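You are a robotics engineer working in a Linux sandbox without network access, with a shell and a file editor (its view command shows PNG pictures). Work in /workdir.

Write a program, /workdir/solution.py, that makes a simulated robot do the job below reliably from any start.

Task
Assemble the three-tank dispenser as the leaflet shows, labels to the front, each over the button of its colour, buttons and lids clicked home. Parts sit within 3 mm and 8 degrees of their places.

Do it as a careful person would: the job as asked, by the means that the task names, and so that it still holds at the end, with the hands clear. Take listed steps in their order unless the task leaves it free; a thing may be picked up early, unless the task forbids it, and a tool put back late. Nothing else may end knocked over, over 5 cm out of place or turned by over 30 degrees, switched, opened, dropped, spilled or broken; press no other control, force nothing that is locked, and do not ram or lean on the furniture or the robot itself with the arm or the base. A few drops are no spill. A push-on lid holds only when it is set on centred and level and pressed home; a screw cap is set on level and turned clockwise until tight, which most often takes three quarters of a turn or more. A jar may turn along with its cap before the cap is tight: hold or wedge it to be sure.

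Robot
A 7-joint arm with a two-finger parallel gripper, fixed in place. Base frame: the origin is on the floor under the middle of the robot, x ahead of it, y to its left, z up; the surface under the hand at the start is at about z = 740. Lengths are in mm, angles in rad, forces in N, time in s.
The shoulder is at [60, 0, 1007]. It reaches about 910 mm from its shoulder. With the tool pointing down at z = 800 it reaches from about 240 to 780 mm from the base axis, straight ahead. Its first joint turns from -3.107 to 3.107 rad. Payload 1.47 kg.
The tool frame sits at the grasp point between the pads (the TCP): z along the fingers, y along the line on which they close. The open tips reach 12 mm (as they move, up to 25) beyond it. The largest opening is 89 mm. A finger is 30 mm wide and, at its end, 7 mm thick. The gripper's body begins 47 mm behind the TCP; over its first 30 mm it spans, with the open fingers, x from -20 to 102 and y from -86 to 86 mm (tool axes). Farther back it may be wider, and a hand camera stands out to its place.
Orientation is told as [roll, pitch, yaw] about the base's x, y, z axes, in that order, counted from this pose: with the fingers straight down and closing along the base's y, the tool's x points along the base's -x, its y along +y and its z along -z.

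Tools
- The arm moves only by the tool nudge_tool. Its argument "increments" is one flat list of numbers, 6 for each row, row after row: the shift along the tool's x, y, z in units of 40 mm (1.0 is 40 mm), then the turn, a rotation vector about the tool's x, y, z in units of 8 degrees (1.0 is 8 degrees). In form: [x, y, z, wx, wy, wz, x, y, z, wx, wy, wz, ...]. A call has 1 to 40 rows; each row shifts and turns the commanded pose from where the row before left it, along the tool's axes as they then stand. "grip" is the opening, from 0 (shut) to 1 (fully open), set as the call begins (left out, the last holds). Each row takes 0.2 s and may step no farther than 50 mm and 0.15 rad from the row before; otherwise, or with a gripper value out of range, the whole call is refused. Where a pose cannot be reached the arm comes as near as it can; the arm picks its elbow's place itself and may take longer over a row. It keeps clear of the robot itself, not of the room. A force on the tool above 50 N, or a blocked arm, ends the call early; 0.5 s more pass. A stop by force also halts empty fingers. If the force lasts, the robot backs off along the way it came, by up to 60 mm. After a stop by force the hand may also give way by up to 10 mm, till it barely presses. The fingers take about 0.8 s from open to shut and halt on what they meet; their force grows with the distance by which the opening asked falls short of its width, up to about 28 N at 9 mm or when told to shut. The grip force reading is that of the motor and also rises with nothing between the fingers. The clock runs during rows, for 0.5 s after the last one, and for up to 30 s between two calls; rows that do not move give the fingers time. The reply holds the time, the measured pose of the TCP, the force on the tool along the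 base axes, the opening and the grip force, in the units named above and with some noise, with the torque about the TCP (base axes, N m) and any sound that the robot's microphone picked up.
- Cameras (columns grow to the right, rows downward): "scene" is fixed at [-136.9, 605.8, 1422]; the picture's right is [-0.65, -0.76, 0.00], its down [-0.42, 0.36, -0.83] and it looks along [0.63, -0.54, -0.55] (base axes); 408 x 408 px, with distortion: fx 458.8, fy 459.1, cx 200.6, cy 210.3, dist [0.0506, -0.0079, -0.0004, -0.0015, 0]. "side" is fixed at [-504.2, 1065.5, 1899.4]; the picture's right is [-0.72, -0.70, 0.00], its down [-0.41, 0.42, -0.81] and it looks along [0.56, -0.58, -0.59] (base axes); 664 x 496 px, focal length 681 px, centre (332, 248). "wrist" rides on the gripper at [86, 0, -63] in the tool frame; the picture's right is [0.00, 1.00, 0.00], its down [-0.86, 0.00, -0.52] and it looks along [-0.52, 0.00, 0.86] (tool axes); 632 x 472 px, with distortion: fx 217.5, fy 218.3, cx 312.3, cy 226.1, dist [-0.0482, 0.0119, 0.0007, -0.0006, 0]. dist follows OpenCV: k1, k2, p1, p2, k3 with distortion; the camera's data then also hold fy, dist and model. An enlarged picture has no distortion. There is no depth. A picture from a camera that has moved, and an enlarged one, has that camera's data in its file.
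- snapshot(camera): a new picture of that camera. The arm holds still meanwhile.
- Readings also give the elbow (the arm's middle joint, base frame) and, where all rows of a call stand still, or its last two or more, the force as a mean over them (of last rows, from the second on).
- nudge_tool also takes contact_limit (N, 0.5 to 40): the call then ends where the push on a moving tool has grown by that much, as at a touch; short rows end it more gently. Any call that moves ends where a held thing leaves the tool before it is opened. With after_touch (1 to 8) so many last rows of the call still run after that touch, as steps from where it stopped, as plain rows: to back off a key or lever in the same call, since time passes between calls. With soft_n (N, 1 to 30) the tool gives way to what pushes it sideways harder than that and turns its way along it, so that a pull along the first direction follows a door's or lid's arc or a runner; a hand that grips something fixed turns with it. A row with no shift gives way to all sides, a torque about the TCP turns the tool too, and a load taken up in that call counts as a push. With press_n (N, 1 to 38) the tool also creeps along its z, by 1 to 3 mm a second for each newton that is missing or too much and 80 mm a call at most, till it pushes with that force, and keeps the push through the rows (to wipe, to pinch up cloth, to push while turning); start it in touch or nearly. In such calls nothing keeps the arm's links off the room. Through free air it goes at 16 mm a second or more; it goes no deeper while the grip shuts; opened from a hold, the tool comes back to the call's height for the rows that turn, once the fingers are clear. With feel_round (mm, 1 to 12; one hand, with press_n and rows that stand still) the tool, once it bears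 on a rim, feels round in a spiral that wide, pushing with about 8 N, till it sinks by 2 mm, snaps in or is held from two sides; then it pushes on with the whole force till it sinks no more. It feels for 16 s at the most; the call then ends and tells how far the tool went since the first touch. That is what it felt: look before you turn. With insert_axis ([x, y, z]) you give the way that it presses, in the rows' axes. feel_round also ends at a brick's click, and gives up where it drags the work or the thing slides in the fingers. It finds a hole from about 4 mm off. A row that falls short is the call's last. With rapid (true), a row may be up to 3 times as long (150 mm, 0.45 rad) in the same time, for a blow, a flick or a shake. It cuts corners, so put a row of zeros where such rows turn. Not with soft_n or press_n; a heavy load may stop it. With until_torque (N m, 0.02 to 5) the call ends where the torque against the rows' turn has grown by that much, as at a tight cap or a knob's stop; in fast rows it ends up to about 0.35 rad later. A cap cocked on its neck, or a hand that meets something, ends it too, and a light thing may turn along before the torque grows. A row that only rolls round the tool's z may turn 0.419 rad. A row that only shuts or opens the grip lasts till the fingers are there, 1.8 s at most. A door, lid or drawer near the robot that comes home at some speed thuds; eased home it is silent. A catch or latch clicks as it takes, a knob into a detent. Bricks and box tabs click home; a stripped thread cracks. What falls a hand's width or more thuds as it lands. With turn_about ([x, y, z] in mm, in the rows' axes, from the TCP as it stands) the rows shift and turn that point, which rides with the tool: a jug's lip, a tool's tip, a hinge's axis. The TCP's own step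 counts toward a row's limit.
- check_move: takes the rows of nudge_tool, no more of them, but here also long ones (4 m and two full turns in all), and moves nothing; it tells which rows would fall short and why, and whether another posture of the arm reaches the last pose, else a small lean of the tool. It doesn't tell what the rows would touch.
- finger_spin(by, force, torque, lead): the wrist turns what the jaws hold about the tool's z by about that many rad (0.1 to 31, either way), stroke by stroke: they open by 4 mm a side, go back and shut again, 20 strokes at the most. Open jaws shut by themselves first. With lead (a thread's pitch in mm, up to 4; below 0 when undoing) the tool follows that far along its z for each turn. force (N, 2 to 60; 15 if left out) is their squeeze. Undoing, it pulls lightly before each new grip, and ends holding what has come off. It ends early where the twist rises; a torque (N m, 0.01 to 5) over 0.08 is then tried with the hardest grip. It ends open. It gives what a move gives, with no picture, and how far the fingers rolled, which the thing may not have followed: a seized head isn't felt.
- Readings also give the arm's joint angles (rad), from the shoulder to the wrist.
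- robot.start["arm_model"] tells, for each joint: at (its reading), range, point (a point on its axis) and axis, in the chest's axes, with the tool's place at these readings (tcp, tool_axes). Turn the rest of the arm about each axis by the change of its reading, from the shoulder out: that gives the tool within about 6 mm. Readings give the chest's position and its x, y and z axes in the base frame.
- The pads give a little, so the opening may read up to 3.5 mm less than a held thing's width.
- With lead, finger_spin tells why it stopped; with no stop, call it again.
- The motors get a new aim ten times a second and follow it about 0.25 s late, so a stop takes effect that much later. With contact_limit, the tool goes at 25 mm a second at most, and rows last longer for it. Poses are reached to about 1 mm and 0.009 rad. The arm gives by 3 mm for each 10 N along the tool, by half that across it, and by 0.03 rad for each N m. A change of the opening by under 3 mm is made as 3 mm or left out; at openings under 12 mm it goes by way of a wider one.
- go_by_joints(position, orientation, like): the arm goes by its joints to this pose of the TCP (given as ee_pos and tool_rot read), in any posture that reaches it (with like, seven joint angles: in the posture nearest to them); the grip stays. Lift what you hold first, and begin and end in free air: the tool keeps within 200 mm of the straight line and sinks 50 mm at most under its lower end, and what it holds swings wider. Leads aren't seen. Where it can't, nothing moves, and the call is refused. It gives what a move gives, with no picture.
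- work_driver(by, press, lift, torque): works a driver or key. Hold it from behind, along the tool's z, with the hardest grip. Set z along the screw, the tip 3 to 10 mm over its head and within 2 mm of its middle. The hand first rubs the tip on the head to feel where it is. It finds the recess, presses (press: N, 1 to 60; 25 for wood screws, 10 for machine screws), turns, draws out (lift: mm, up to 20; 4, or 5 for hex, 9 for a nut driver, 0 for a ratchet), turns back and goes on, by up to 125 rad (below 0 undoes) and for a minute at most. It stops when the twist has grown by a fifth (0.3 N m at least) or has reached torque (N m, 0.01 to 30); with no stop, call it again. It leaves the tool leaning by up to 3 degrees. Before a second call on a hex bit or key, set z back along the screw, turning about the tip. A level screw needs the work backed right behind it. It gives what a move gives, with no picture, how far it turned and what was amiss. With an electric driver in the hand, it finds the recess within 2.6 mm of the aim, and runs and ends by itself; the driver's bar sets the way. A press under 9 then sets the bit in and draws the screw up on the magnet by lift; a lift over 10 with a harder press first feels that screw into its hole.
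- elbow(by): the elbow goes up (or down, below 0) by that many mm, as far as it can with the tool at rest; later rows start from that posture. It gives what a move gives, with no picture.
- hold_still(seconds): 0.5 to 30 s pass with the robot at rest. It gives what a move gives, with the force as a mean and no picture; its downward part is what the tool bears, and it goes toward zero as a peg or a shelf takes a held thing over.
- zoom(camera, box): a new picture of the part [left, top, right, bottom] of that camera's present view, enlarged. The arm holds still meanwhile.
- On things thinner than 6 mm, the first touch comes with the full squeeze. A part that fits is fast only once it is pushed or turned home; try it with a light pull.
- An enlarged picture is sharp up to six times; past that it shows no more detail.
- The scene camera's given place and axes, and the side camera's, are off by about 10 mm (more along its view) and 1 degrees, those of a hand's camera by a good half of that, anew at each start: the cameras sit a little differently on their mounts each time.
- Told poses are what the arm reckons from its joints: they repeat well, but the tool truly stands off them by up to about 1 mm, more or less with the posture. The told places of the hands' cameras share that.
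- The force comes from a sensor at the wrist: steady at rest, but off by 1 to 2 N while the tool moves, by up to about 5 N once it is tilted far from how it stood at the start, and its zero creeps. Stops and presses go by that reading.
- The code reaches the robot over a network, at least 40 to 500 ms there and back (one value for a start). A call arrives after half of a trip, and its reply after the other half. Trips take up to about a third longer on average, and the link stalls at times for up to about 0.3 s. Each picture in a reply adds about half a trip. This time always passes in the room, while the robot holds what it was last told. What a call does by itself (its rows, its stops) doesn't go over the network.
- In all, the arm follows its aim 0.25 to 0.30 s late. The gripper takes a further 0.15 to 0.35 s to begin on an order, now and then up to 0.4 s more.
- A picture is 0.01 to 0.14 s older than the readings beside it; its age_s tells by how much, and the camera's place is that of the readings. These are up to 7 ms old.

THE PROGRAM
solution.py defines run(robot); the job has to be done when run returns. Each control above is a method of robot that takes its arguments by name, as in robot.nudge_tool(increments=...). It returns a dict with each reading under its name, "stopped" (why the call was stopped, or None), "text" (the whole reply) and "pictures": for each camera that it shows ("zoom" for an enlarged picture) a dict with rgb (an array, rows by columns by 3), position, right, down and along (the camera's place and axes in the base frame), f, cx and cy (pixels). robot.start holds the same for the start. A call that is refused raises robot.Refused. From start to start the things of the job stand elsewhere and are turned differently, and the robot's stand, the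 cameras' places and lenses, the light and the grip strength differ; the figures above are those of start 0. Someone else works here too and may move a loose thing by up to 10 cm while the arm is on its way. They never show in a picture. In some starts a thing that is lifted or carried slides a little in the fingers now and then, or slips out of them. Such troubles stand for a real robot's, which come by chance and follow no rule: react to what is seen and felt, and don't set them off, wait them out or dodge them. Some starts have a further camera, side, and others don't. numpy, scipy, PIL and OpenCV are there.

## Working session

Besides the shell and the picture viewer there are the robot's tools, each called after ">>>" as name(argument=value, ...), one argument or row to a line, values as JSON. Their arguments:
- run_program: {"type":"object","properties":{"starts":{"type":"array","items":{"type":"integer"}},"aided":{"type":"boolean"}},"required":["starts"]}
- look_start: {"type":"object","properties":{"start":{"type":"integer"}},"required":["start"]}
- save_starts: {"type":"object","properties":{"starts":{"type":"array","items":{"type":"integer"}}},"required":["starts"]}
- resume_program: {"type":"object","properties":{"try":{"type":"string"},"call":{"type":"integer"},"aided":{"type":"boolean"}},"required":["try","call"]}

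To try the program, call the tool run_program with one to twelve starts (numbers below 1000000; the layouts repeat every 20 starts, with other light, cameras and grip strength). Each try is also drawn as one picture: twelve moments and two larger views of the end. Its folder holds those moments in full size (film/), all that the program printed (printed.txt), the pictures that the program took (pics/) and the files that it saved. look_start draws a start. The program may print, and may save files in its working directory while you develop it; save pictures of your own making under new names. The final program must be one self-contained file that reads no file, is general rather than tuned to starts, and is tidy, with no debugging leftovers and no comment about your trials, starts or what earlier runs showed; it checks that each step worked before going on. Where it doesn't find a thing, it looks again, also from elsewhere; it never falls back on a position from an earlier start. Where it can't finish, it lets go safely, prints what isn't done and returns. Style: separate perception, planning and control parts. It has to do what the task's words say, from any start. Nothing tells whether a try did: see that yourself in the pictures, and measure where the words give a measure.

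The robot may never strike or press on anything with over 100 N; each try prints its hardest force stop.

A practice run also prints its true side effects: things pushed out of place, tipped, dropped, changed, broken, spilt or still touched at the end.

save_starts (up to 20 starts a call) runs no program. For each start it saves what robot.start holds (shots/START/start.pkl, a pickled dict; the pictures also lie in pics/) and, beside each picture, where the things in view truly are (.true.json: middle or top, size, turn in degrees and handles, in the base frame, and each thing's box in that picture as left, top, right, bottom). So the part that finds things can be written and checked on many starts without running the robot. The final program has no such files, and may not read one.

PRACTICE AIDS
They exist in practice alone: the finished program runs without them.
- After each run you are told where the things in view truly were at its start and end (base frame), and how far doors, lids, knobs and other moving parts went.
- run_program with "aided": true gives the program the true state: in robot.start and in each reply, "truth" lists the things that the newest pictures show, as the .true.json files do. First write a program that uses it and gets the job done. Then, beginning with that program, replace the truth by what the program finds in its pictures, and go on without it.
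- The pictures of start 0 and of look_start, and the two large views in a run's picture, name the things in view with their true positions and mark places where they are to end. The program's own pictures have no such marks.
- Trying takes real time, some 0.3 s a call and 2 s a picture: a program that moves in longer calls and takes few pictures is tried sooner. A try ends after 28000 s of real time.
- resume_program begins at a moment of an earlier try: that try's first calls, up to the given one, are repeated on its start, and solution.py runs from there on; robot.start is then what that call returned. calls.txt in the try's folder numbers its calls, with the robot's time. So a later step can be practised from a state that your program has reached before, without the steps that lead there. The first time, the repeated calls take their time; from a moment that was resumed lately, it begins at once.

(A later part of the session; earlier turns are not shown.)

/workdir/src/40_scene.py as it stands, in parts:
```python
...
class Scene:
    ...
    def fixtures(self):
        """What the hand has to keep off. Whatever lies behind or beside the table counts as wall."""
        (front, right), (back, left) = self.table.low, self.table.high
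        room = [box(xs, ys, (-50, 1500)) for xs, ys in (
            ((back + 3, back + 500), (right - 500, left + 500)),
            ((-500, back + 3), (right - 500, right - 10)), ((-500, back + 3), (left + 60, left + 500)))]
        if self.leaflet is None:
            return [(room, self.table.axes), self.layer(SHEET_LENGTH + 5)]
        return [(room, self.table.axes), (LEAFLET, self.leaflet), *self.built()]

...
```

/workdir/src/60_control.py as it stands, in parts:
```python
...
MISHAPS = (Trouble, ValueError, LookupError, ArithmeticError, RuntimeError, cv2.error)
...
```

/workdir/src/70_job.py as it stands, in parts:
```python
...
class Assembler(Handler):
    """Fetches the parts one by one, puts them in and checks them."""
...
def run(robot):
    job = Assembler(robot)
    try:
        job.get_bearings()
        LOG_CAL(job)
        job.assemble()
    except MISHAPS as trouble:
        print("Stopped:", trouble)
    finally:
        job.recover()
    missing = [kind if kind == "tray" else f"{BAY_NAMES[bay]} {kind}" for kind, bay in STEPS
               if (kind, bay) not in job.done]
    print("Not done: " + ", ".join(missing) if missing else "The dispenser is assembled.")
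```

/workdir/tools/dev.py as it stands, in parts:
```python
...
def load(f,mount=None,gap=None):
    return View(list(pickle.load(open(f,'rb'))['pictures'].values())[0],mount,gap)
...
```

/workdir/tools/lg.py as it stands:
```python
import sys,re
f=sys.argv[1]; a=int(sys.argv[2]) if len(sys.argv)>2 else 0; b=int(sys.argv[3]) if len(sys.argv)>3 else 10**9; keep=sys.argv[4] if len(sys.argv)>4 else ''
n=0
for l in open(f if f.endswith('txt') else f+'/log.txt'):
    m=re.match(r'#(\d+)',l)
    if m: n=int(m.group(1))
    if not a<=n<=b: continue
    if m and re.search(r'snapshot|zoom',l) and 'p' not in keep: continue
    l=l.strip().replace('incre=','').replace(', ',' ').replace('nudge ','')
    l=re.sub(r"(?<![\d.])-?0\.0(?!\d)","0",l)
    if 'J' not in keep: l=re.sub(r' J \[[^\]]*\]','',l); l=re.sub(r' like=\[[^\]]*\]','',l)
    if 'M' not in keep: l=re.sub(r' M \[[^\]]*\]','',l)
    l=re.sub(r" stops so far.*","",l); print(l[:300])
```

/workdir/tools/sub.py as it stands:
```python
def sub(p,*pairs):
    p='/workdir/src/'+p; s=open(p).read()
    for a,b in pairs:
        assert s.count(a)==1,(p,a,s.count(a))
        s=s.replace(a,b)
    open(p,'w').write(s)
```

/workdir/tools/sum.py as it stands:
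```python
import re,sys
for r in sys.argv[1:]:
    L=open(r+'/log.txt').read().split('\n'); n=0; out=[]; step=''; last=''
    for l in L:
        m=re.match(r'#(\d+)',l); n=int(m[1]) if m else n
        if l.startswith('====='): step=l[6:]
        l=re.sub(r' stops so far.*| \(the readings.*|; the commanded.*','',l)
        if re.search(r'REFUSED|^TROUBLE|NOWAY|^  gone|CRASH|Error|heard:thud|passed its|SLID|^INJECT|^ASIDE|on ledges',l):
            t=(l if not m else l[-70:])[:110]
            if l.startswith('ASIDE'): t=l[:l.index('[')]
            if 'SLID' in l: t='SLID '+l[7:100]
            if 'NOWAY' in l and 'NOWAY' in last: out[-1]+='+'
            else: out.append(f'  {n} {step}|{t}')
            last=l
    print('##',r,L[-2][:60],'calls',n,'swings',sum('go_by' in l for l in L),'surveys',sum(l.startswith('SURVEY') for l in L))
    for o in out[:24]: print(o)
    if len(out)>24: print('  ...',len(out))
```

```bash
cd /workdir && cat > /tmp/e4.py <<'E'
exec(open('/workdir/tools/sub.py').read())
sub('40_scene.py',("(front, right), (back, left) = self.table.low, self.table.high","right, (back, left) = self.table.low[1], self.table.high"))
sub('70_job.py',("""    job = Assembler(robot)
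    try:
""","""    try:
        job = Assembler(robot)
    except MISHAPS as trouble:
        print("Nothing is done: the table was not found.", trouble)
        return
    try:
"""))
E
python3 /tmp/e4.py; cat /tmp/x.py; echo 'DROPS = (dict(tray=0.8), 1, 5)' > /tmp/x.py; tools/build.sh tools/devlog.py /tmp/x.py
```

```text
DROPS = (dict(tray=0.2, button=0.15, valve=0.2, ring=0.15, tank=0.2, lid=0.25), 3, 1)
```

>>> run_program(
  starts=[26,20,21,27],
  aided=true,
)

```text
start 26: the program ran to its end; ended at 1393 s after 807 calls; force stops 1, the hardest at 65 N; side effects: none; picture: runs/030_start26/film.png
truly, at the start (base frame, mm): drip tray middle [398.0, 239.0, 752.0], turned -93.0 degrees; valve middle [586.0, -33.0, 770.0], turned 86.0 degrees; seal ring middle [527.0, 283.0, 744.0], turned 166.0 degrees; green label tank middle [627.0, 348.0, 785.0], turned -61.0 degrees; valve middle [521.0, -356.0, 770.0], turned -84.0 degrees; seal ring middle [647.0, 80.0, 744.0], turned -80.0 degrees; yellow label tank middle [622.0, 184.0, 785.0], turned -93.0 degrees; valve middle [344.0, -486.0, 770.0], turned -148.0 degrees; seal ring middle [326.0, 17.0, 744.0], turned -147.0 degrees; pink label tank middle [619.0, 441.0, 785.0], turned -172.0 degrees; green push button middle [334.0, -270.0, 753.0], turned -121.0 degrees; tank lid middle [505.0, -223.0, 752.0], turned -131.0 degrees; yellow push button middle [290.0, -373.0, 753.0], turned -95.0 degrees; tank lid middle [438.0, -314.0, 752.0], turned -91.0 degrees; pink push button middle [330.0, -67.0, 753.0], turned -95.0 degrees; tank lid middle [454.0, -382.0, 752.0], turned -93.0 degrees
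truly, at the end (base frame, mm): drip tray middle [466.0, -6.0, 757.0], turned -90.0 degrees; valve middle [500.0, -85.0, 838.0], turned 57.0 degrees; seal ring middle [500.0, 75.0, 854.0], turned 165.0 degrees; green label tank middle [501.0, 74.0, 903.0], turned -90.0 degrees; valve middle [500.0, -5.0, 838.0], turned -79.0 degrees; seal ring middle [500.0, -85.0, 854.0], turned -78.0 degrees; yellow label tank middle [500.0, -5.0, 903.0], turned -90.0 degrees; valve middle [500.0, 75.0, 838.0], turned -57.0 degrees; seal ring middle [500.0, -5.0, 854.0], turned 167.0 degrees; pink label tank middle [500.0, -85.0, 903.0], turned -90.0 degrees; green push button middle [460.0, 75.0, 824.0], turned -90.0 degrees; tank lid middle [500.0, -85.0, 954.0], turned 180.0 degrees; yellow push button middle [460.0, -5.0, 824.0], turned -90.0 degrees; tank lid middle [500.0, -5.0, 954.0], turned -90.0 degrees; pink push button middle [460.0, -85.0, 824.0], turned -90.0 degrees; tank lid middle [501.0, 74.0, 954.0], turned 0.0 degrees
The dispenser is assembled.

start 20: the program ran to its end; ended at 1113 s after 741 calls; force stops 0; side effects: none; picture: runs/030_start20/film.png
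truly, at the start (base frame, mm): drip tray middle [389.0, 252.0, 752.0], turned -90.0 degrees; valve middle [565.0, -281.0, 770.0], turned -42.0 degrees; seal ring middle [609.0, 182.0, 744.0], turned -131.0 degrees; green label tank middle [624.0, 259.0, 785.0], turned -110.0 degrees; valve middle [444.0, -61.0, 770.0], turned -110.0 degrees; seal ring middle [650.0, 98.0, 744.0], turned -12.0 degrees; yellow label tank middle [508.0, 134.0, 785.0], turned -65.0 degrees; valve middle [359.0, -106.0, 770.0], turned 175.0 degrees; seal ring middle [433.0, 106.0, 744.0], turned 165.0 degrees; pink label tank middle [541.0, 374.0, 785.0], turned -121.0 degrees; green push button middle [387.0, -326.0, 753.0], turned -69.0 degrees; tank lid middle [385.0, -176.0, 752.0], turned -136.0 degrees; yellow push button middle [443.0, -314.0, 753.0], turned -86.0 degrees; tank lid middle [492.0, -243.0, 752.0], turned -107.0 degrees; pink push button middle [422.0, -248.0, 753.0], turned -103.0 degrees; tank lid middle [439.0, -430.0, 752.0], turned 105.0 degrees
truly, at the end (base frame, mm): drip tray middle [516.0, -55.0, 757.0], turned -90.0 degrees; valve middle [550.0, 25.0, 838.0], turned 17.0 degrees; seal ring middle [549.0, -136.0, 854.0], turned 124.0 degrees; green label tank middle [549.0, 24.0, 903.0], turned -90.0 degrees; valve middle [550.0, -136.0, 838.0], turned 79.0 degrees; seal ring middle [549.0, -56.0, 854.0], turned -104.0 degrees; yellow label tank middle [549.0, -56.0, 903.0], turned -91.0 degrees; valve middle [549.0, -56.0, 838.0], turned 146.0 degrees; seal ring middle [549.0, 25.0, 854.0], turned 165.0 degrees; pink label tank middle [550.0, -136.0, 903.0], turned -89.0 degrees; green push button middle [510.0, 25.0, 824.0], turned -90.0 degrees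; tank lid middle [549.0, -56.0, 954.0], turned 179.0 degrees; yellow push button middle [510.0, -55.0, 824.0], turned -90.0 degrees; tank lid middle [550.0, -136.0, 954.0], turned -179.0 degrees; pink push button middle [510.0, -135.0, 824.0], turned -90.0 degrees; tank lid middle [549.0, 24.0, 954.0], turned -180.0 degrees
The dispenser is assembled.

start 21: the program ran to its end; ended at 1286 s after 789 calls; force stops 0; side effects: none; picture: runs/030_start21/film.png
truly, at the start (base frame, mm): drip tray middle [465.0, 166.0, 752.0], turned -123.0 degrees; valve middle [486.0, -112.0, 770.0], turned 154.0 degrees; seal ring middle [740.0, 2.0, 744.0], turned 137.0 degrees; green label tank middle [660.0, 223.0, 785.0], turned -108.0 degrees; valve middle [619.0, -278.0, 770.0], turned 161.0 degrees; seal ring middle [729.0, 81.0, 744.0], turned 6.0 degrees; yellow label tank middle [618.0, 123.0, 785.0], turned -77.0 degrees; seal ring middle [523.0, 344.0, 744.0], turned -174.0 degrees; pink label tank middle [595.0, 339.0, 785.0], turned 62.0 degrees; green push button middle [465.0, -384.0, 753.0], turned -86.0 degrees; tank lid middle [498.0, -238.0, 752.0], turned -98.0 degrees; yellow push button middle [388.0, -316.0, 753.0], turned -85.0 degrees; tank lid middle [529.0, -337.0, 752.0], turned -104.0 degrees; pink push button middle [428.0, -257.0, 753.0], turned -66.0 degrees; tank lid middle [560.0, -420.0, 752.0], turned -118.0 degrees
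truly, at the end (base frame, mm): drip tray middle [566.0, -55.0, 757.0], turned -90.0 degrees; valve middle [601.0, 25.0, 838.0], turned -39.0 degrees; seal ring middle [600.0, -135.0, 854.0], turned 77.0 degrees; green label tank middle [601.0, 24.0, 903.0], turned -90.0 degrees; valve middle [600.0, -55.0, 838.0], turned 146.0 degrees; seal ring middle [600.0, -55.0, 854.0], turned -53.0 degrees; yellow label tank middle [601.0, -56.0, 903.0], turned -90.0 degrees; valve middle [600.0, -135.0, 838.0], turned -124.0 degrees; seal ring middle [600.0, 24.0, 854.0], turned -174.0 degrees; pink label tank middle [601.0, -135.0, 903.0], turned -90.0 degrees; green push button middle [560.0, 25.0, 824.0], turned -90.0 degrees; tank lid middle [601.0, -56.0, 954.0], turned -90.0 degrees; yellow push button middle [560.0, -55.0, 824.0], turned -90.0 degrees; tank lid middle [601.0, 24.0, 954.0], turned 0.0 degrees; pink push button middle [560.0, -135.0, 824.0], turned -90.0 degrees; tank lid middle [601.0, -135.0, 954.0], turned 180.0 degrees
The dispenser is assembled.

start 27: the program ran to its end; ended at 1044 s after 3134 calls; force stops 0; side effects: none; picture: runs/030_start27/film.png
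truly, at the start (base frame, mm): drip tray middle [74.0, 513.0, 752.0], turned -76.0 degrees; valve middle [719.0, -133.0, 770.0], turned 161.0 degrees; seal ring middle [488.0, 470.0, 744.0], turned 170.0 degrees; green label tank middle [280.0, 431.0, 785.0], turned -23.0 degrees; valve middle [397.0, 190.0, 770.0], turned -152.0 degrees; seal ring middle [538.0, 430.0, 744.0], turned 29.0 degrees; yellow label tank middle [376.0, 469.0, 785.0], turned -31.0 degrees; valve middle [630.0, -113.0, 770.0], turned -118.0 degrees; seal ring middle [155.0, 677.0, 744.0], turned -31.0 degrees; pink label tank middle [337.0, 581.0, 785.0], turned -51.0 degrees; green push button middle [521.0, 20.0, 753.0], turned -33.0 degrees; tank lid middle [565.0, 118.0, 752.0], turned -50.0 degrees; yellow push button middle [595.0, -45.0, 753.0], turned -29.0 degrees; tank lid middle [611.0, 57.0, 752.0], turned -48.0 degrees; pink push button middle [483.0, 63.0, 753.0], turned -53.0 degrees; tank lid middle [688.0, -51.0, 752.0], turned -57.0 degrees
truly, at the end (base frame, mm): drip tray middle [439.0, 291.0, 757.0], turned -45.0 degrees; valve middle [406.0, 371.0, 838.0], turned -109.0 degrees; seal ring middle [488.0, 470.0, 744.0], turned 170.0 degrees; green label tank middle [262.0, 497.0, 785.0], turned -45.0 degrees; valve middle [207.0, 378.0, 770.0], turned -46.0 degrees; seal ring middle [538.0, 430.0, 744.0], turned 29.0 degrees; yellow label tank middle [376.0, 469.0, 785.0], turned -31.0 degrees; valve middle [464.0, 315.0, 838.0], turned -102.0 degrees; seal ring middle [155.0, 677.0, 744.0], turned -31.0 degrees; pink label tank middle [337.0, 581.0, 785.0], turned -51.0 degrees; green push button middle [378.0, 343.0, 824.0], turned -45.0 degrees; tank lid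 middle [565.0, 118.0, 752.0], turned -50.0 degrees; yellow push button middle [435.0, 286.0, 824.0], turned -45.0 degrees; tank lid middle [611.0, 57.0, 752.0], turned -48.0 degrees; pink push button middle [491.0, 230.0, 824.0], turned -45.0 degrees; tank lid middle [688.0, -51.0, 752.0], turned -57.0 degrees
Not done: tray, left button, middle button, right button, right valve, left ring, middle ring, right ring, left tank, middle tank, right tank, left lid, middle lid, right lid
```

```bash
cd /workdir; python3 tools/sum.py runs/030_start2[0167] | cut -c1-170; grep -c . runs/030_start27/log.txt; grep -E "^TROUBLE" runs/030_start27/log.txt | cut -c1-150 | uniq -c | head -40
```

```text
## runs/030_start20 END real 1410 cpu 122 calls 741 swings 11 surveys 4
  59 tray 1|TROUBLE tray 1 the valve is no longer where it was 
  109 tray 1|ASIDE valve 0 
  128 tray 1|ASIDE valve 0 
  130 tray 1|TROUBLE tray 1 stopped in row 37: the held thing left the tool
  180 tray 1|INJECT drop tray 24 of 25
  185 tray 1|TROUBLE tray 1 injected: the held thing left the tool 
  268 button 0|SLID 0.75 41 [-3.08 -0.01 -0.38  0.02  1.58 -0.02] | slid 0.9 46 [ 1.01  0.11 -3.57 -0.05 -4.24  0
## runs/030_start21 END real 1609 cpu 131 calls 789 swings 9 surveys 4
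  62 tray 1|ASIDE valve 0 
  62 tray 1|  NOWAY [ 466.6  -489.94  835.1 ]
  62 tray 1|ASIDE valve 0 
  62 tray 1|  NOWAY [ 436.6  -489.91  835.1 ]
  62 tray 1|ASIDE valve 0 
  62 tray 1|  NOWAY [ 451.57 -519.93  835.1 ]
  62 tray 1|ASIDE valve 0 
  85 tray 1|INJECT drop tray 17 of 40
  90 tray 1|TROUBLE tray 1 injected: the held thing left the tool 
  145 tray 1|TROUBLE tray 1 the hand met something on its way 
  194 tray 1|TROUBLE tray 1 the fingers missed the tray 
## runs/030_start26 END real 1675 cpu 115 calls 807 swings 12 surveys 4
  70 tray 1|ASIDE button 0 
  91 tray 1|INJECT drop tray 22 of 22
  96 tray 1|TROUBLE tray 1 injected: the held thing left the tool 
  97 tray 1|ASIDE tray 0 
  100 tray 1|SLID 0.33 205 [ 3.04  0.17  0.48  0.25  0.44 -0.01] | slid 0.77 209 [ -1.28  -0.01 -12.52   0.24  
  215 button 1|TROUBLE button 1 the button is no longer where it was 
  513 ring 2|stopped in row 3: the force on the tool passed its limit at 65 N (the 
  513 ring 2|TROUBLE ring 2 stopped in row 3: the force on the tool passed its limit at 65 N
  514 ring 2|ASIDE ring 0 
## runs/030_start27 END real 1630 cpu 231 calls 3134 swings 7 surveys 3
  63 tray 1|ASIDE valve 0 
  86 tray 1|INJECT drop tray 18 of 40
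  91 tray 1|TROUBLE tray 1 injected: the held thing left the tool 
  335 valve 2|ASIDE tank 0 
  355 valve 2|ASIDE valve 78 
  375 valve 2|ASIDE valve 0 
  398 valve 2|  NOWAY [ 686.15 -126.19 1095.83]+++++++++++++++++++++++++++++++++++++++++++++++++++++++++++++++++++++++++++++++++++++++++++++++++++++++++++++++++++++++++++
  529 valve 2|TROUBLE valve 2 there is no clear way 
  548 valve 2|  NOWAY [ 260.98  434.82 1033.42]+++++++++++++++++
  548 valve 2|TROUBLE valve 2 there is no clear way 
  567 valve 2|  NOWAY [ 260.98  434.82 1033.42]+++++++++++++++++
  567 valve 2|TROUBLE valve 2 there is no clear way 
  586 valve 2|  NOWAY [ 260.98  434.82 1033.42]+++++++++++++++++++
  586 valve 2|TROUBLE valve 2 there is no clear way 
  607 valve 2|  NOWAY [ 260.98  434.82 1033.42]+++++++++++++++++
  607 valve 2|TROUBLE valve 2 there is no clear way 
  626 valve 2|  NOWAY [ 260.98  434.82 1033.42]+++++++++++++++++
  626 valve 2|TROUBLE valve 2 there is no clear way 
  645 valve 2|  NOWAY [ 260.98  434.82 1033.42]+++++++++++++++++
  645 valve 2|TROUBLE valve 2 there is no clear way 
  664 valve 2|  NOWAY [ 260.98  434.82 1033.42]+++++++++++++++++
  664 valve 2|TROUBLE valve 2 there is no clear way 
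  683 ring 0|  NOWAY [ 260.98  434.82 1033.42]+++++++++++++++++
  683 ring 0|TROUBLE ring 0 there is no clear way 
  ... 134
3360
      1 TROUBLE tray 1 injected: the held thing left the tool 
      8 TROUBLE valve 2 there is no clear way 
      8 TROUBLE ring 0 there is no clear way 
      8 TROUBLE ring 1 there is no clear way 
      7 TROUBLE tray 1 the tray can't be looked at 
      8 TROUBLE button 0 the button can't be looked at 
      8 TROUBLE button 1 the button can't be looked at 
      8 TROUBLE button 2 the button can't be looked at 
      3 TROUBLE valve 2 there is no clear way 
      3 TROUBLE ring 0 there is no clear way 
      3 TROUBLE ring 1 there is no clear way 
```

```bash
cd /workdir && python3 tools/lg.py runs/030_start27 374 404 J | cut -c1-230 | head -50; echo; python3 tools/lg.py runs/030_start26 503 514 JM | cut -c1-260
```

```text
#374 [0 0 0 0 0 0 1] grip=0 -> 572.4 [214.7 397.5 773.0] [0 -5.9 -64.8] F [0.05 -0.23 -0.09] gap 35.2 27.7 J [0.99 0.26 0.22 2.34 -0.22 0.63 -0.61]
gripped 0.93 222 [-0.19  0.05 -0.23  0.15  0.1  -0.03]
ASIDE valve 0 [207.54 378.15 740.  ] [ 194.31  375.83  780.61  100.93    8.8  -138.64]
#377 [16.2 29.7 -48.7 -52.9 77.9 81.2 23] -> 579.3 [192.6 375.7 807.9] [0.8 72.2 -169.1] F [-0.2 0 -0.3] gap 35.2 28.0 J [1.85 0.9 0.07 2.2 1.73 -1.32 -0.04]
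hold 0.73 198 [ 0.15 -0.26  0.08 -0.03  0.3  -0.  ] | slid 0.54 185 [ 5.32 -0.33 -9.16 -0.03  2.39 -0.03]
#379 [-0.3 -0.2 -0.3 0 0.3 0 1] -> 580.5 [192.6 375.7 807.8] [0.8 72.1 -169.1] F [-0.4 0.2 -0.4] gap 35.2 27.8 J [1.85 0.9 0.07 2.2 1.73 -1.32 -0.04]
#380 [-33.4 -0.1 10.6 0 0 0 18] conta=3.0 -> 584.1 [193.0 376.0 781.5] [0.7 72.2 -169.2] F [-0.5 0.2 0.7] gap 35.2 27.2 J [1.85 0.98 0.06 2.15 1.71 -1.31 0] stopped in row 15: the force on the tool changed by as much as was ask
#381 [0 0 0 0 0 0 1] grip=0.51 -> 585.3 [193.0 376.0 781.5] [0.8 72.2 -169.1] F [-0.21 0.15 0.22] gap 44.8 0.1 J [1.85 0.98 0.06 2.16 1.71 -1.31 0]
#382 [97.3 0.4 -31.2 0 0 0 6] -> 587.1 [192.8 375.4 883.9] [0.9 72.1 -169.0] F [0 0.2 0] gap 44.8 0 J [1.82 0.66 0.1 2.28 1.77 -1.35 -0.21]
#384 [146.4 -149.4 -159.0 27.0 -41.1 -21.1 11] -> 590.1 [68.8 485.5 1095.2] [0.1 31.1 -134.7] F [0.1 0 0] gap 44.8 0 J [1.54 0.28 0.35 1.4 2.54 -1.25 -1.94]
#388 [0.3 217.0 0.2 0 0 0 11] -> 593.3 [223.9 332.8 1095.3] [0 31.2 -134.8] F [-0.1 -0.1 -0.2] gap 44.8 0.1 J [1.38 -0.27 -0.04 1.97 2.8 -1.0 -2.47]
#392 [4.4 218.6 2.6 0 0 0 12] -> 597.1 [382.6 182.6 1095.9] [0 31.2 -134.7] F [-0.1 0 -0.2] gap 44.8 0.1 J [1.9 -0.7 -0.82 2.02 2.43 -1.13 -2.71]
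#396 [-4.7 215.7 -2.8 0 0 0 11] -> 600.2 [532.8 27.2 1096.1] [0 31.1 -134.7] F [-0.2 -0.2 -0.1] gap 44.8 0 J [2.23 -1.21 -0.98 1.56 1.95 -1.58 -3.06]
NOWAY [ 686.15 -126.19 1095.83]
NOWAY [ 260.98  434.82 1033.42]
NOWAY [ 147.16  471.02 1033.42]
NOWAY [ 397.89  339.54 1033.42]
NOWAY [  27.92  477.94 1033.42]
NOWAY [ 254.92  421.72 1154.84]
NOWAY [ 144.53  456.83 1154.84]
NOWAY [ 387.71  329.31 1154.84]
NOWAY [  28.89  463.54 1154.84]
NOWAY [ 686.15 -126.19 1095.83]
NOWAY [ 639.49 -119.2  1095.83]
NOWAY [ 260.98  434.82 1033.42]
NOWAY [ 147.16  471.02 1033.42]
NOWAY [ 397.89  339.54 1033.42]
NOWAY [  27.92  477.94 1033.42]
NOWAY [ 254.92  421.72 1154.84]
NOWAY [ 144.53  456.83 1154.84]
NOWAY [ 387.71  329.31 1154.84]
NOWAY [  28.89  463.54 1154.84]
NOWAY [ 639.49 -119.2  1095.83]
NOWAY [ 592.83 -112.21 1095.83]
NOWAY [ 260.98  434.82 1033.42]
NOWAY [ 147.16  471.02 1033.42]
NOWAY [ 397.89  339.54 1033.42]
NOWAY [  27.92  477.94 1033.42]
NOWAY [ 254.92  421.72 1154.84]
NOWAY [ 144.53  456.83 1154.84]
NOWAY [ 387.71  329.31 1154.84]
NOWAY [  28.89  463.54 1154.84]
NOWAY [ 592.83 -112.21 1095.83]
NOWAY [ 546.17 -105.23 1095.83]
NOWAY [ 260.98  434.82 1033.42]
NOWAY [ 147.16  471.02 1033.42]
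NOWAY [ 397.89  339.54 1033.42]
NOWAY [  27.92  477.94 1033.42]
NOWAY [ 254.92  421.72 1154.84]
NOWAY [ 144.53  456.83 1154.84]

#503 [0 -0.3 -0.5 0.1 0 0.1 1] -> 884.6 [493.5 -84.8 902.0] [-0.1 -24.1 0.6] F [-0.1 -0.5 0.4] M [0.06 0.04 0.07] gap 28.9 28.2 J [0.76 -0.38 -1.04 2.61 -0.56 0.37 -2.98]
#504 [11.0 0.1 24.7 0 0 0 11] conta=5.0 -> 886.6 [494.5 -87.1 896.7] [-0.1 -24.3 0.2] F [1.2 -1.5 0.7] M [0.13 0.17 0.13] gap 31.2 28.1 J [0.85 -0.41 -1.15 2.6 -0.68 0.38 -2.89] stopped in row 6: the force on the tool changed by as much as was aske
felt [ -1.1    2.14 -17.29]
#505 [1.0 -0.2 2.8 0 0 0 3] -> 888.1 [493.7 -85.5 892.4] [-0.1 -24.1 0.5] F [-0.86 -0.27 0.8] M [0 0.01 0.06] gap 31.6 27.6 J [0.88 -0.41 -1.18 2.6 -0.7 0.37 -2.88]
#506 [1.4 0.1 2.7 0 0 0 3] -> 889.5 [493.5 -85.3 891.5] [-0.2 -24.2 0.2] F [-3.73 -0.28 7.14] M [0.06 0.07 0.1] gap 31.6 28.5 J [0.89 -0.42 -1.19 2.6 -0.73 0.37 -2.85]
#507 [1.9 0.1 2.4 0 0 0 3] -> 890.9 [493.4 -85.3 891.4] [-0.2 -24.3 0.2] F [-4.7 -0.19 12.7] M [0.05 0.13 0.1] gap 31.6 27.9 J [0.89 -0.41 -1.19 2.6 -0.74 0.37 -2.85]
#508 [2.1 0.1 2.4 0 0 0 3] -> 892.3 [493.4 -85.3 891.4] [-0.2 -24.5 0.2] F [-5.54 0.23 18.1] M [0.03 0.11 0.08] gap 31.6 27.7 J [0.89 -0.41 -1.19 2.6 -0.74 0.36 -2.84]
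#509 [2.2 0.2 2.3 0 0 0 3] -> 893.7 [493.3 -85.3 891.4] [-0.2 -24.8 0.2] F [-6.86 0.48 23.75] M [0.04 0.17 0.08] gap 31.6 27.5 J [0.88 -0.41 -1.19 2.61 -0.74 0.35 -2.84]
#510 [2.5 0.2 2.2 0 0 0 3] -> 895.2 [493.2 -85.3 891.4] [-0.2 -25.1 0.2] F [-8.4 0.9 29.16] M [0.08 0.15 0.09] gap 31.6 28.4 J [0.88 -0.41 -1.19 2.61 -0.74 0.35 -2.84]
#511 [2.6 0.3 2.1 0 0 0 3] -> 896.6 [493.0 -85.3 891.1] [-0.1 -25.5 0.1] F [-6.46 1.26 32.98] M [0.1 0.09 0.02] gap 31.6 27.5 J [0.88 -0.41 -1.19 2.62 -0.75 0.33 -2.84]
#512 [2.4 0.4 2.2 0 0 0 3] -> 898.0 [492.8 -85.1 890.7] [0 -25.8 0] F [-5.95 1.61 36.26] M [0.18 0.02 0] gap 31.6 27.8 J [0.87 -0.41 -1.19 2.62 -0.76 0.32 -2.83]
#513 [2.0 0.5 1.6 0 0 0 3] -> 899.6 [485.3 -84.6 872.9] [-0.6 -23.7 0] F [-3.53 1.32 28.8] M [-0.01 -0.01 0.06] gap 30.4 27.4 J [0.9 -0.37 -1.22 2.64 -0.75 0.3 -2.83] stopped in row 3: the force on the tool passed its limit at 65 N (the 
TROUBLE ring 2 stopped in row 3: the force on the tool passed its limit at 65 N (the readings are from after the stop); the commanded pose is now the measured one
#514 [0 0 0 0 0 0 2] -> 900.8 [485.2 -84.3 872.8] [-0.6 -23.7 0] F [-0.2 -0.69 1.46] M [0.02 -0.01 0.07] gap 30.4 27.8 J [0.9 -0.37 -1.22 2.64 -0.75 0.3 -2.83] 
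ASIDE ring 0 [ 338.47 -201.93  740.  ] [ 332.37 -201.82  769.38   -0.14  -24.1     0.19]
```

```bash
cd /workdir && cat > /tmp/t6.py <<'E'
import glob,re,collections,numpy as np
R=collections.defaultdict(list)
for f in sorted(glob.glob('/workdir/runs/0[123][0-9]_*/log.txt')):
    if int(f.split('/')[3][:3])<20: continue
    step=None; cur=None
    for l in open(f):
        if l.startswith('====='): step=l.split()[1]
        if l.startswith('  felt'):
            cur=dict(run=f.split('/')[3][1:].replace('_start','/'),felt=[float(x) for x in re.findall(r'-?[\d.]+(?:e-?\d+)?',l)],F=[],z=[],gap=[])
        elif cur is not None and l.startswith('#'):
            m=re.search(r'-> \S+ (\[[^\]]*\]) (\[[^\]]*\]) F (\[[^\]]*\]).* gap (\S+)',l)
            if m: cur['F'].append(np.linalg.norm(eval(m[3]))); cur['z'].append(eval(m[1])[2]); cur['gap'].append(float(m[4])); cur['tilt']=eval(m[2])[:2]
        elif cur is not None and (l.startswith('  driven') or l.startswith('TROUBLE')):
            cur['short']=float(l.split()[2]) if l.startswith('  driven') else np.nan; R[step].append(cur); cur=None
for k,v in R.items():
    F=np.array([max(c['F'] or [0]) for c in v]); print(k,len(v),'maxF pct',np.percentile(F,[10,50,75,90,100]).round(),'short',np.nanpercentile([c['short'] for c in v],[0,10,50,90,100]).round(1))
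for c in R['ring']:
    if max(c['F'] or [0])>17: print(c['run'],'felt',c['felt'][2],'tilt',c['tilt'],'F',np.round(c['F']).astype(int).tolist()[:14],'dz',np.round(np.array(c['z'])-c['z'][0]).astype(int).tolist()[:14],c['short'])
E
python3 /tmp/t6.py | cut -c1-220 | head -60
```

```text
tray 39 maxF pct [ 8.  9.  9.  9. 12.] short [-0.7 -0.2  0.5  1.3  2.1]
button 115 maxF pct [10. 23. 27. 31. 37.] short [-13.8  -1.3  -0.2   1.1   9.6]
valve 109 maxF pct [ 7.  8.  9. 10. 26.] short [ 0.   0.4  0.7  1.2 30.5]
ring 109 maxF pct [ 7.  8.  9. 10. 37.] short [-2.1 -1.5 -1.1 -0.5  2.5]
tank 104 maxF pct [ 7.  7.  8.  9. 10.] short [-3.4 -0.6 -0.   0.5  1.3]
lid 106 maxF pct [ 8. 19. 22. 24. 26.] short [-0.3  0.2  0.6  1.6  5.9]
21/7 felt -14.66 tilt [-0.5, -0.9] F [2, 2, 2, 2, 7, 11, 17, 6, 4, 10, 14, 20, 6, 5] dz [0, -3, -6, -9, -9, -9, -10, -9, -9, -9, -10, -10, -10, -9] 2.5
22/0 felt -14.16 tilt [-0.2, 0.2] F [1, 1, 7, 12, 15, 19, 8, 5, 3] dz [0, -2, -2, -2, -2, -3, -13, -13, -13] -1.5
25/5 felt -14.21 tilt [-0.1, 0.3] F [0, 0, 0, 0, 0, 4, 7, 9, 5, 19] dz [0, -3, -5, -8, -12, -12, -12, -12, -12, -13] nan
26/30 felt -15.02 tilt [-0.5, -8.7] F [1, 3, 8, 13, 17, 22, 25, 29, 31, 30, 33, 31, 8, 6] dz [0, -2, -2, -2, -2, -2, -2, -2, -3, -6, -7, -10, -10, -10] 2.0
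30/26 felt -17.29 tilt [-0.6, -23.7] F [1, 8, 14, 19, 25, 30, 34, 37, 29] dz [0, -1, -1, -1, -1, -1, -1, -2, -20] nan
```

```bash
cd /workdir && n=$(grep -n "66 N" runs/025_start5/log.txt | head -1 | sed -E 's/^[0-9]+:#([0-9]+).*/\1/'); python3 tools/lg.py runs/025_start5 $((n-9)) $((n+3)) JM | cut -c1-250; grep -h "passed its limit" runs/0[23]*/log.txt | grep "^#" | sed -E 's/.*limit at ([0-9]+) N.*/\1/' | sort -n | tr '\n' ' '
```

```text
#371 [0 0 3.0 0 0 0 3] -> 575.2 [548.6 24.2 888.0] [0 0.2 0.8] F [0.35 -0.01 0.26] M [-0.01 0.01 0.01] gap 30.7 28.2 J [-0.35 0.17 0.42 2.08 -0.09 0.91 -3.04]
#372 [-0.1 0 3.0 0 0 0 3] -> 576.5 [548.5 24.2 884.9] [0 0.3 0.8] F [0.29 0.11 0.34] M [-0.03 -0.06 0] gap 30.7 27.9 J [-0.35 0.18 0.41 2.09 -0.09 0.9 -3.04]
#373 [-0.1 0 3.0 0 0 0 3] -> 577.8 [548.8 24.2 882.8] [0 0.3 0.8] F [0.31 0.01 0.32] M [-0.01 -0.03 0.01] gap 30.7 28.1 J [-0.35 0.18 0.41 2.09 -0.09 0.89 -3.04]
#374 [-0.1 0 3.0 0 0 0 3] -> 579.1 [548.5 24.8 879.5] [0 0.3 0.8] F [0.23 0 0.38] M [0 -0.02 0.01] gap 30.7 28.1 J [-0.35 0.19 0.41 2.09 -0.1 0.88 -3.03]
#375 [-0.1 0 3.0 0 0 0 3] -> 580.4 [548.7 24.7 876.3] [0 0.3 0.8] F [-0.08 0.05 0.11] M [-0.02 0 0.01] gap 30.7 27.9 J [-0.35 0.19 0.41 2.1 -0.1 0.88 -3.03]
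#376 [0 0 3.0 0 0 0 3] -> 581.6 [549.5 24.9 875.7] [0 0.3 0.8] F [-1.0 -0.06 3.96] M [-0.01 0.07 0.01] gap 30.7 28.3 J [-0.35 0.2 0.41 2.09 -0.1 0.87 -3.03]
#377 [0.2 0 1.4 0 0 0 3] -> 582.9 [549.5 24.9 875.7] [0 0.2 0.9] F [-1.39 0.52 6.85] M [0.04 0.15 0.01] gap 30.7 27.7 J [-0.35 0.2 0.41 2.09 -0.1 0.87 -3.03]
#378 [0.3 0.1 1.0 0 0 0 3] -> 584.2 [549.6 24.9 875.7] [-0.1 0.2 0.8] F [-1.44 -0.6 8.58] M [0.02 0.14 0.02] gap 30.7 28.1 J [-0.35 0.2 0.41 2.09 -0.1 0.87 -3.03]
#379 [0.4 -0.1 -2.1 0 0 0 3] -> 585.5 [549.6 25.0 875.7] [-0.1 0.1 0.8] F [0.31 -0.54 4.87] M [-0.01 0.04 0.02] gap 30.7 28.7 J [-0.35 0.2 0.41 2.1 -0.1 0.87 -3.03]
#380 [-0.1 -0.1 -1.2 0 0 0 3] -> 586.7 [548.2 24.8 875.3] [-0.1 0.3 0.8] F [-3.06 -0.53 18.81] M [0.01 -0.07 0] gap 31.7 28.8 J [-0.35 0.2 0.41 2.1 -0.1 0.87 -3.03] stopped in row 3: the force on the tool passed its limit at 66 N (the 
TROUBLE ring 0 stopped in row 3: the force on the tool passed its limit at 66 N (the readings are from after the stop); the commanded pose is now the measured one
#381 [0 0 0 0 0 0 2] -> 587.8 [549.6 25.2 875.8] [0 0.3 0.8] F [-0.13 0 0.12] M [0.01 0.01 -0.01] gap 31.7 28.1 J [-0.35 0.2 0.41 2.09 -0.1 0.87 -3.03] 
resync [1.4 0.4 0.5]
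ASIDE ring 0 [476.71 169.82 740.  ] [476.05 169.73 767.04   0.04   0.45   0.83]
#383 [70.9 145.5 82.2 0 0.2 0 21] -> 593.1 [476.0 169.4 793.9] [-0.1 0.3 0.8] F [0.1 0.1 0.1] M [-0.01 0.01 0] gap 31.7 27.9 J [-0.12 0.26 0.5 2.31 -0.21 0.62 -2.62] 
65 66 68 75 77 99 
```

```bash
cd /workdir && grep -E "limit at (68|99) N" runs/0[23]*/log.txt | grep ":#" | cut -c1-330
```

```text
runs/021_start0/log.txt:#56 nudge incre=[0.0, -0.0, 2.0, 0.0, 0.0, 0.0, 3] -> 88.3 [551.8, -15.1, 862.6] [0.1, -0.1, -0.2] F [-1.4, -0.5, 2.2] M [-0.02, -0.01, 0.0] gap 0.0 23.0 J [1.98, -0.54, -1.9, 2.07, -0.63, 0.97, -2.72] stopped in row 1: the force on the tool passed its limit at 99 N (the  stops so far:1, the hardest at 99
runs/021_start7/log.txt:#754 nudge incre=[97.5, 27.1, 234.6, -15.2, -47.0, 115.7, 23] -> 1454.8 [536.2, 427.2, 898.8] [0.1, -16.1, 105.1] F [-0.2, 0.7, 1.7] M [-0.17, -0.04, 0.0] gap 88.9 0.1 J [1.2, 0.7, -0.77, 1.47, 0.82, 1.17, 1.54] stopped in row 23: the force on the tool passed its limit at 68 N (the stops so far:1, the har
```

```bash
cd /workdir && python3 tools/lg.py runs/021_start0 46 58 M | cut -c1-230; python3 tools/lg.py runs/021_start7 748 755 J | cut -c1-230
```

```text
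#47 [-9.9 -62.8 -0.9 7.0 0 -79.7 13] -> 76.0 [496.9 -93.2 1010.0] [0.2 5.0 -0.6] F [0 0.2 -0.1] M [-0.01 0.01 0] gap 88.8 0.2
#50 [47.8 90.0 20.6 0 -17.0 0 7] -> 79.0 [444.7 -2.4 988.1] [-0.1 -12.0 -0.6] F [0.1 -0.3 -0.3] M [0.05 0.01 0.01] gap 88.8 0.2
#52 [0 0 0 0 0 0 1] grip=0 -> 82.4 [444.6 -2.4 988.1] [-0.1 -12.0 -0.6] F [0.01 -0.3 -0.24] M [0.07 -0.01 0.02] gap 0 21.9
#54 [-94.0 -12.3 113.6 0 12.0 -0.4 7] -> 84.9 [550.3 -15.4 886.8] [0.1 0 -0.2] F [-0.2 0.1 0] M [-0.01 -0.02 0] gap 0 23.2
#55 [0 0 37.0 0 0 0 10] conta=5.0 -> 87.4 [551.0 -15.5 862.7] [0.1 -0.1 -0.3] F [-0.1 0.2 0.7] M [-0.01 0.04 0] gap 0 22.8 stopped in row 9: the force on the tool changed by as much as was aske
#56 [0 0 2.0 0 0 0 3] -> 88.3 [551.8 -15.1 862.6] [0.1 -0.1 -0.2] F [-1.4 -0.5 2.2] M [-0.02 -0.01 0] gap 0 23.0 stopped in row 1: the force on the tool passed its limit at 99 N (the 
#57 [0 0 0 0 0 0 2] -> 89.5 [551.8 -15.1 862.6] [0.1 -0.1 -0.2] F [-1.41 -0.47 2.32] M [0 -0.01 -0.01] gap 0 22.6 
#58 [0 0 0 0 0 0 1] grip=0.11 -> 90.9 [551.8 -14.6 863.4] [0.1 -0.1 -0.2] F [-0.81 0.96 2.11] M [0.04 -0.03 0] gap 9.5 0.1 
#750 [0 -190.0 0 0 0 0 10] -> 1430.7 [347.7 510.9 1096.2] [0 31.1 -135.1] F [-0.2 0.7 2.0] gap 88.9 0 J [1.82 -0.02 -0.71 1.89 -0.26 0.76 0.46]
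SURVEY [('tank' 0 376.0 470.0 0.86) ('tank' 0 281.0 431.0 0.85) ('tank' 0 337.0 582.0 0.81) ('lid' 0 689.0 -51.0 0.84) ('lid' 0 565.0 119.0 0.81) ('lid' 0 611.0 58.0 0.8) ('ring' 0 538.0 430.0 0.87) ('ring' 0 437.0 529.0 0.86)]
hole 0 []
hole 180 [0 0 0 0.05 0.58 0 0]
tank 0 0.4536085146523247
hole 0 []
hole 180 [0 0.14 0.19]
tank 0 1.584542738972807
hole 0 []
hole 180 [0 0.16 0.07 0.1 0]
tank 0 -1.0150602234564832
PICK ring 0 [537.97 430.48 739.94] cost 1.22 gap 46 [538.19 429.66 768.68  14.64 -11.25 104.17]
#754 [97.5 27.1 234.6 -15.2 -47.0 115.7 23] -> 1454.8 [536.2 427.2 898.8] [0.1 -16.1 105.1] F [-0.2 0.7 1.7] gap 88.9 0.1 J [1.2 0.7 -0.77 1.47 0.82 1.17 1.54] stopped in row 23: the force on the tool passed its limit at 68 N (the
TROUBLE ring 1 stopped in row 23: the force on the tool passed its limit at 68 N (the readings are from after the stop); the commanded pose is now the measured one
#755 [0 0 0 0 0 0 2] -> 1456.0 [536.2 427.1 899.6] [0.1 -16.1 105.1] F [-0.27 0.67 1.71] gap 88.9 0 J [1.2 0.7 -0.77 1.47 0.82 1.17 1.54] 
```

```bash
cd /workdir && cat > /tmp/t7.py <<'E'
import glob,re,numpy as np
J=[];who=[]
for f in sorted(glob.glob('/workdir/runs/0[23][0-9]_*/log.txt')):
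    for l in open(f):
        m=re.search(r' J (\[[^\]]*\])',l)
        if m and l.startswith('#'): J.append(eval(m[1])); who.append(f.split('/')[3])
J=np.array(J); who=np.array(who)
print(len(J)); print(np.percentile(J,[0,0.1,1,50,99,99.9,100],axis=0).round(2))
for name,m in (('J6<-.3',J[:,5]<-0.3),('J6<-.7',J[:,5]<-0.7),('|J5|>1.5',abs(J[:,4])>1.5),('|J5|>2',abs(J[:,4])>2)):
    print(name,dict(zip(*[x.tolist() for x in np.unique(who[m],return_counts=True)])))
E
python3 /tmp/t7.py; python3 - <<'E'
import pickle,glob
d=pickle.load(open(sorted(glob.glob('/workdir/runs/030_start27/state*.pkl'))[0],'rb')); print(d['start']['arm_model']['range']); print([f[-8:-4] for f in sorted(glob.glob('/workdir/runs/030_start27/state*.pkl'))][:14])
E
ls tools; sed -n 378,386p runs/030_start27/calls.txt | cut -c1-150
```

```text
19326
[[-3.06 -1.76 -2.99  0.51 -1.44 -1.66 -3.08]
 [-2.88 -1.41 -2.89  0.73 -1.37 -1.26 -3.07]
 [-2.24 -1.09 -2.43  0.99 -1.08  0.36 -3.06]
 [ 0.19  0.18 -0.29  2.01  0.03  0.97  1.47]
 [ 2.66  1.08  2.12  2.86  1.05  1.62  3.06]
 [ 3.01  1.21  2.59  2.99  2.14  1.75  3.08]
 [ 3.06  1.34  2.78  3.1   2.8   1.92  3.09]]
J6<-.3 {'029_start23': 15, '029_start28': 5, '030_start27': 77}
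J6<-.7 {'029_start23': 15, '029_start28': 2, '030_start27': 77}
|J5|>1.5 {'029_start20': 4, '029_start23': 10, '030_start27': 77}
|J5|>2 {'029_start20': 2, '029_start23': 8, '030_start27': 71}
[[-3.05433, 3.05433], [-2.02458, 2.05949], [-3.05433, 3.05433], [-0.05236, 3.15905], [-3.05433, 3.05433], [-1.65806, 3.10669], [-3.05433, 3.05433]]
['0051', '0091', '0093', '0158', '0195', '0228', '0260', '0289', '0322', '0547', '0548', '0566', '0567', '0585']
build.sh
c1.py
c2.py
det.py
dev.py
devlog.py
final.py
g1.py
g2.py
g3.py
g4.py
h1.py
hold.py
insp.py
kin0.py
lg.py
lib0.py
m1.py
mont.py
mount0.npy
mount1.npy
mount2.npy
ok.py
plan.py
pm.py
post.py
slides.py
stats.py
sub.py
sum.py
t1.py
tt.py
v1.py
v2.py
weak.py
x1.py
x2.py
x3.py
378 579.4 s zoom
379 580.5 s nudge_tool
380 584.1 s nudge_tool
381 585.3 s nudge_tool
382 587.1 s nudge_tool
383 587.3 s check_move
384 590.1 s nudge_tool
385 590.2 s zoom
386 590.3 s zoom
```

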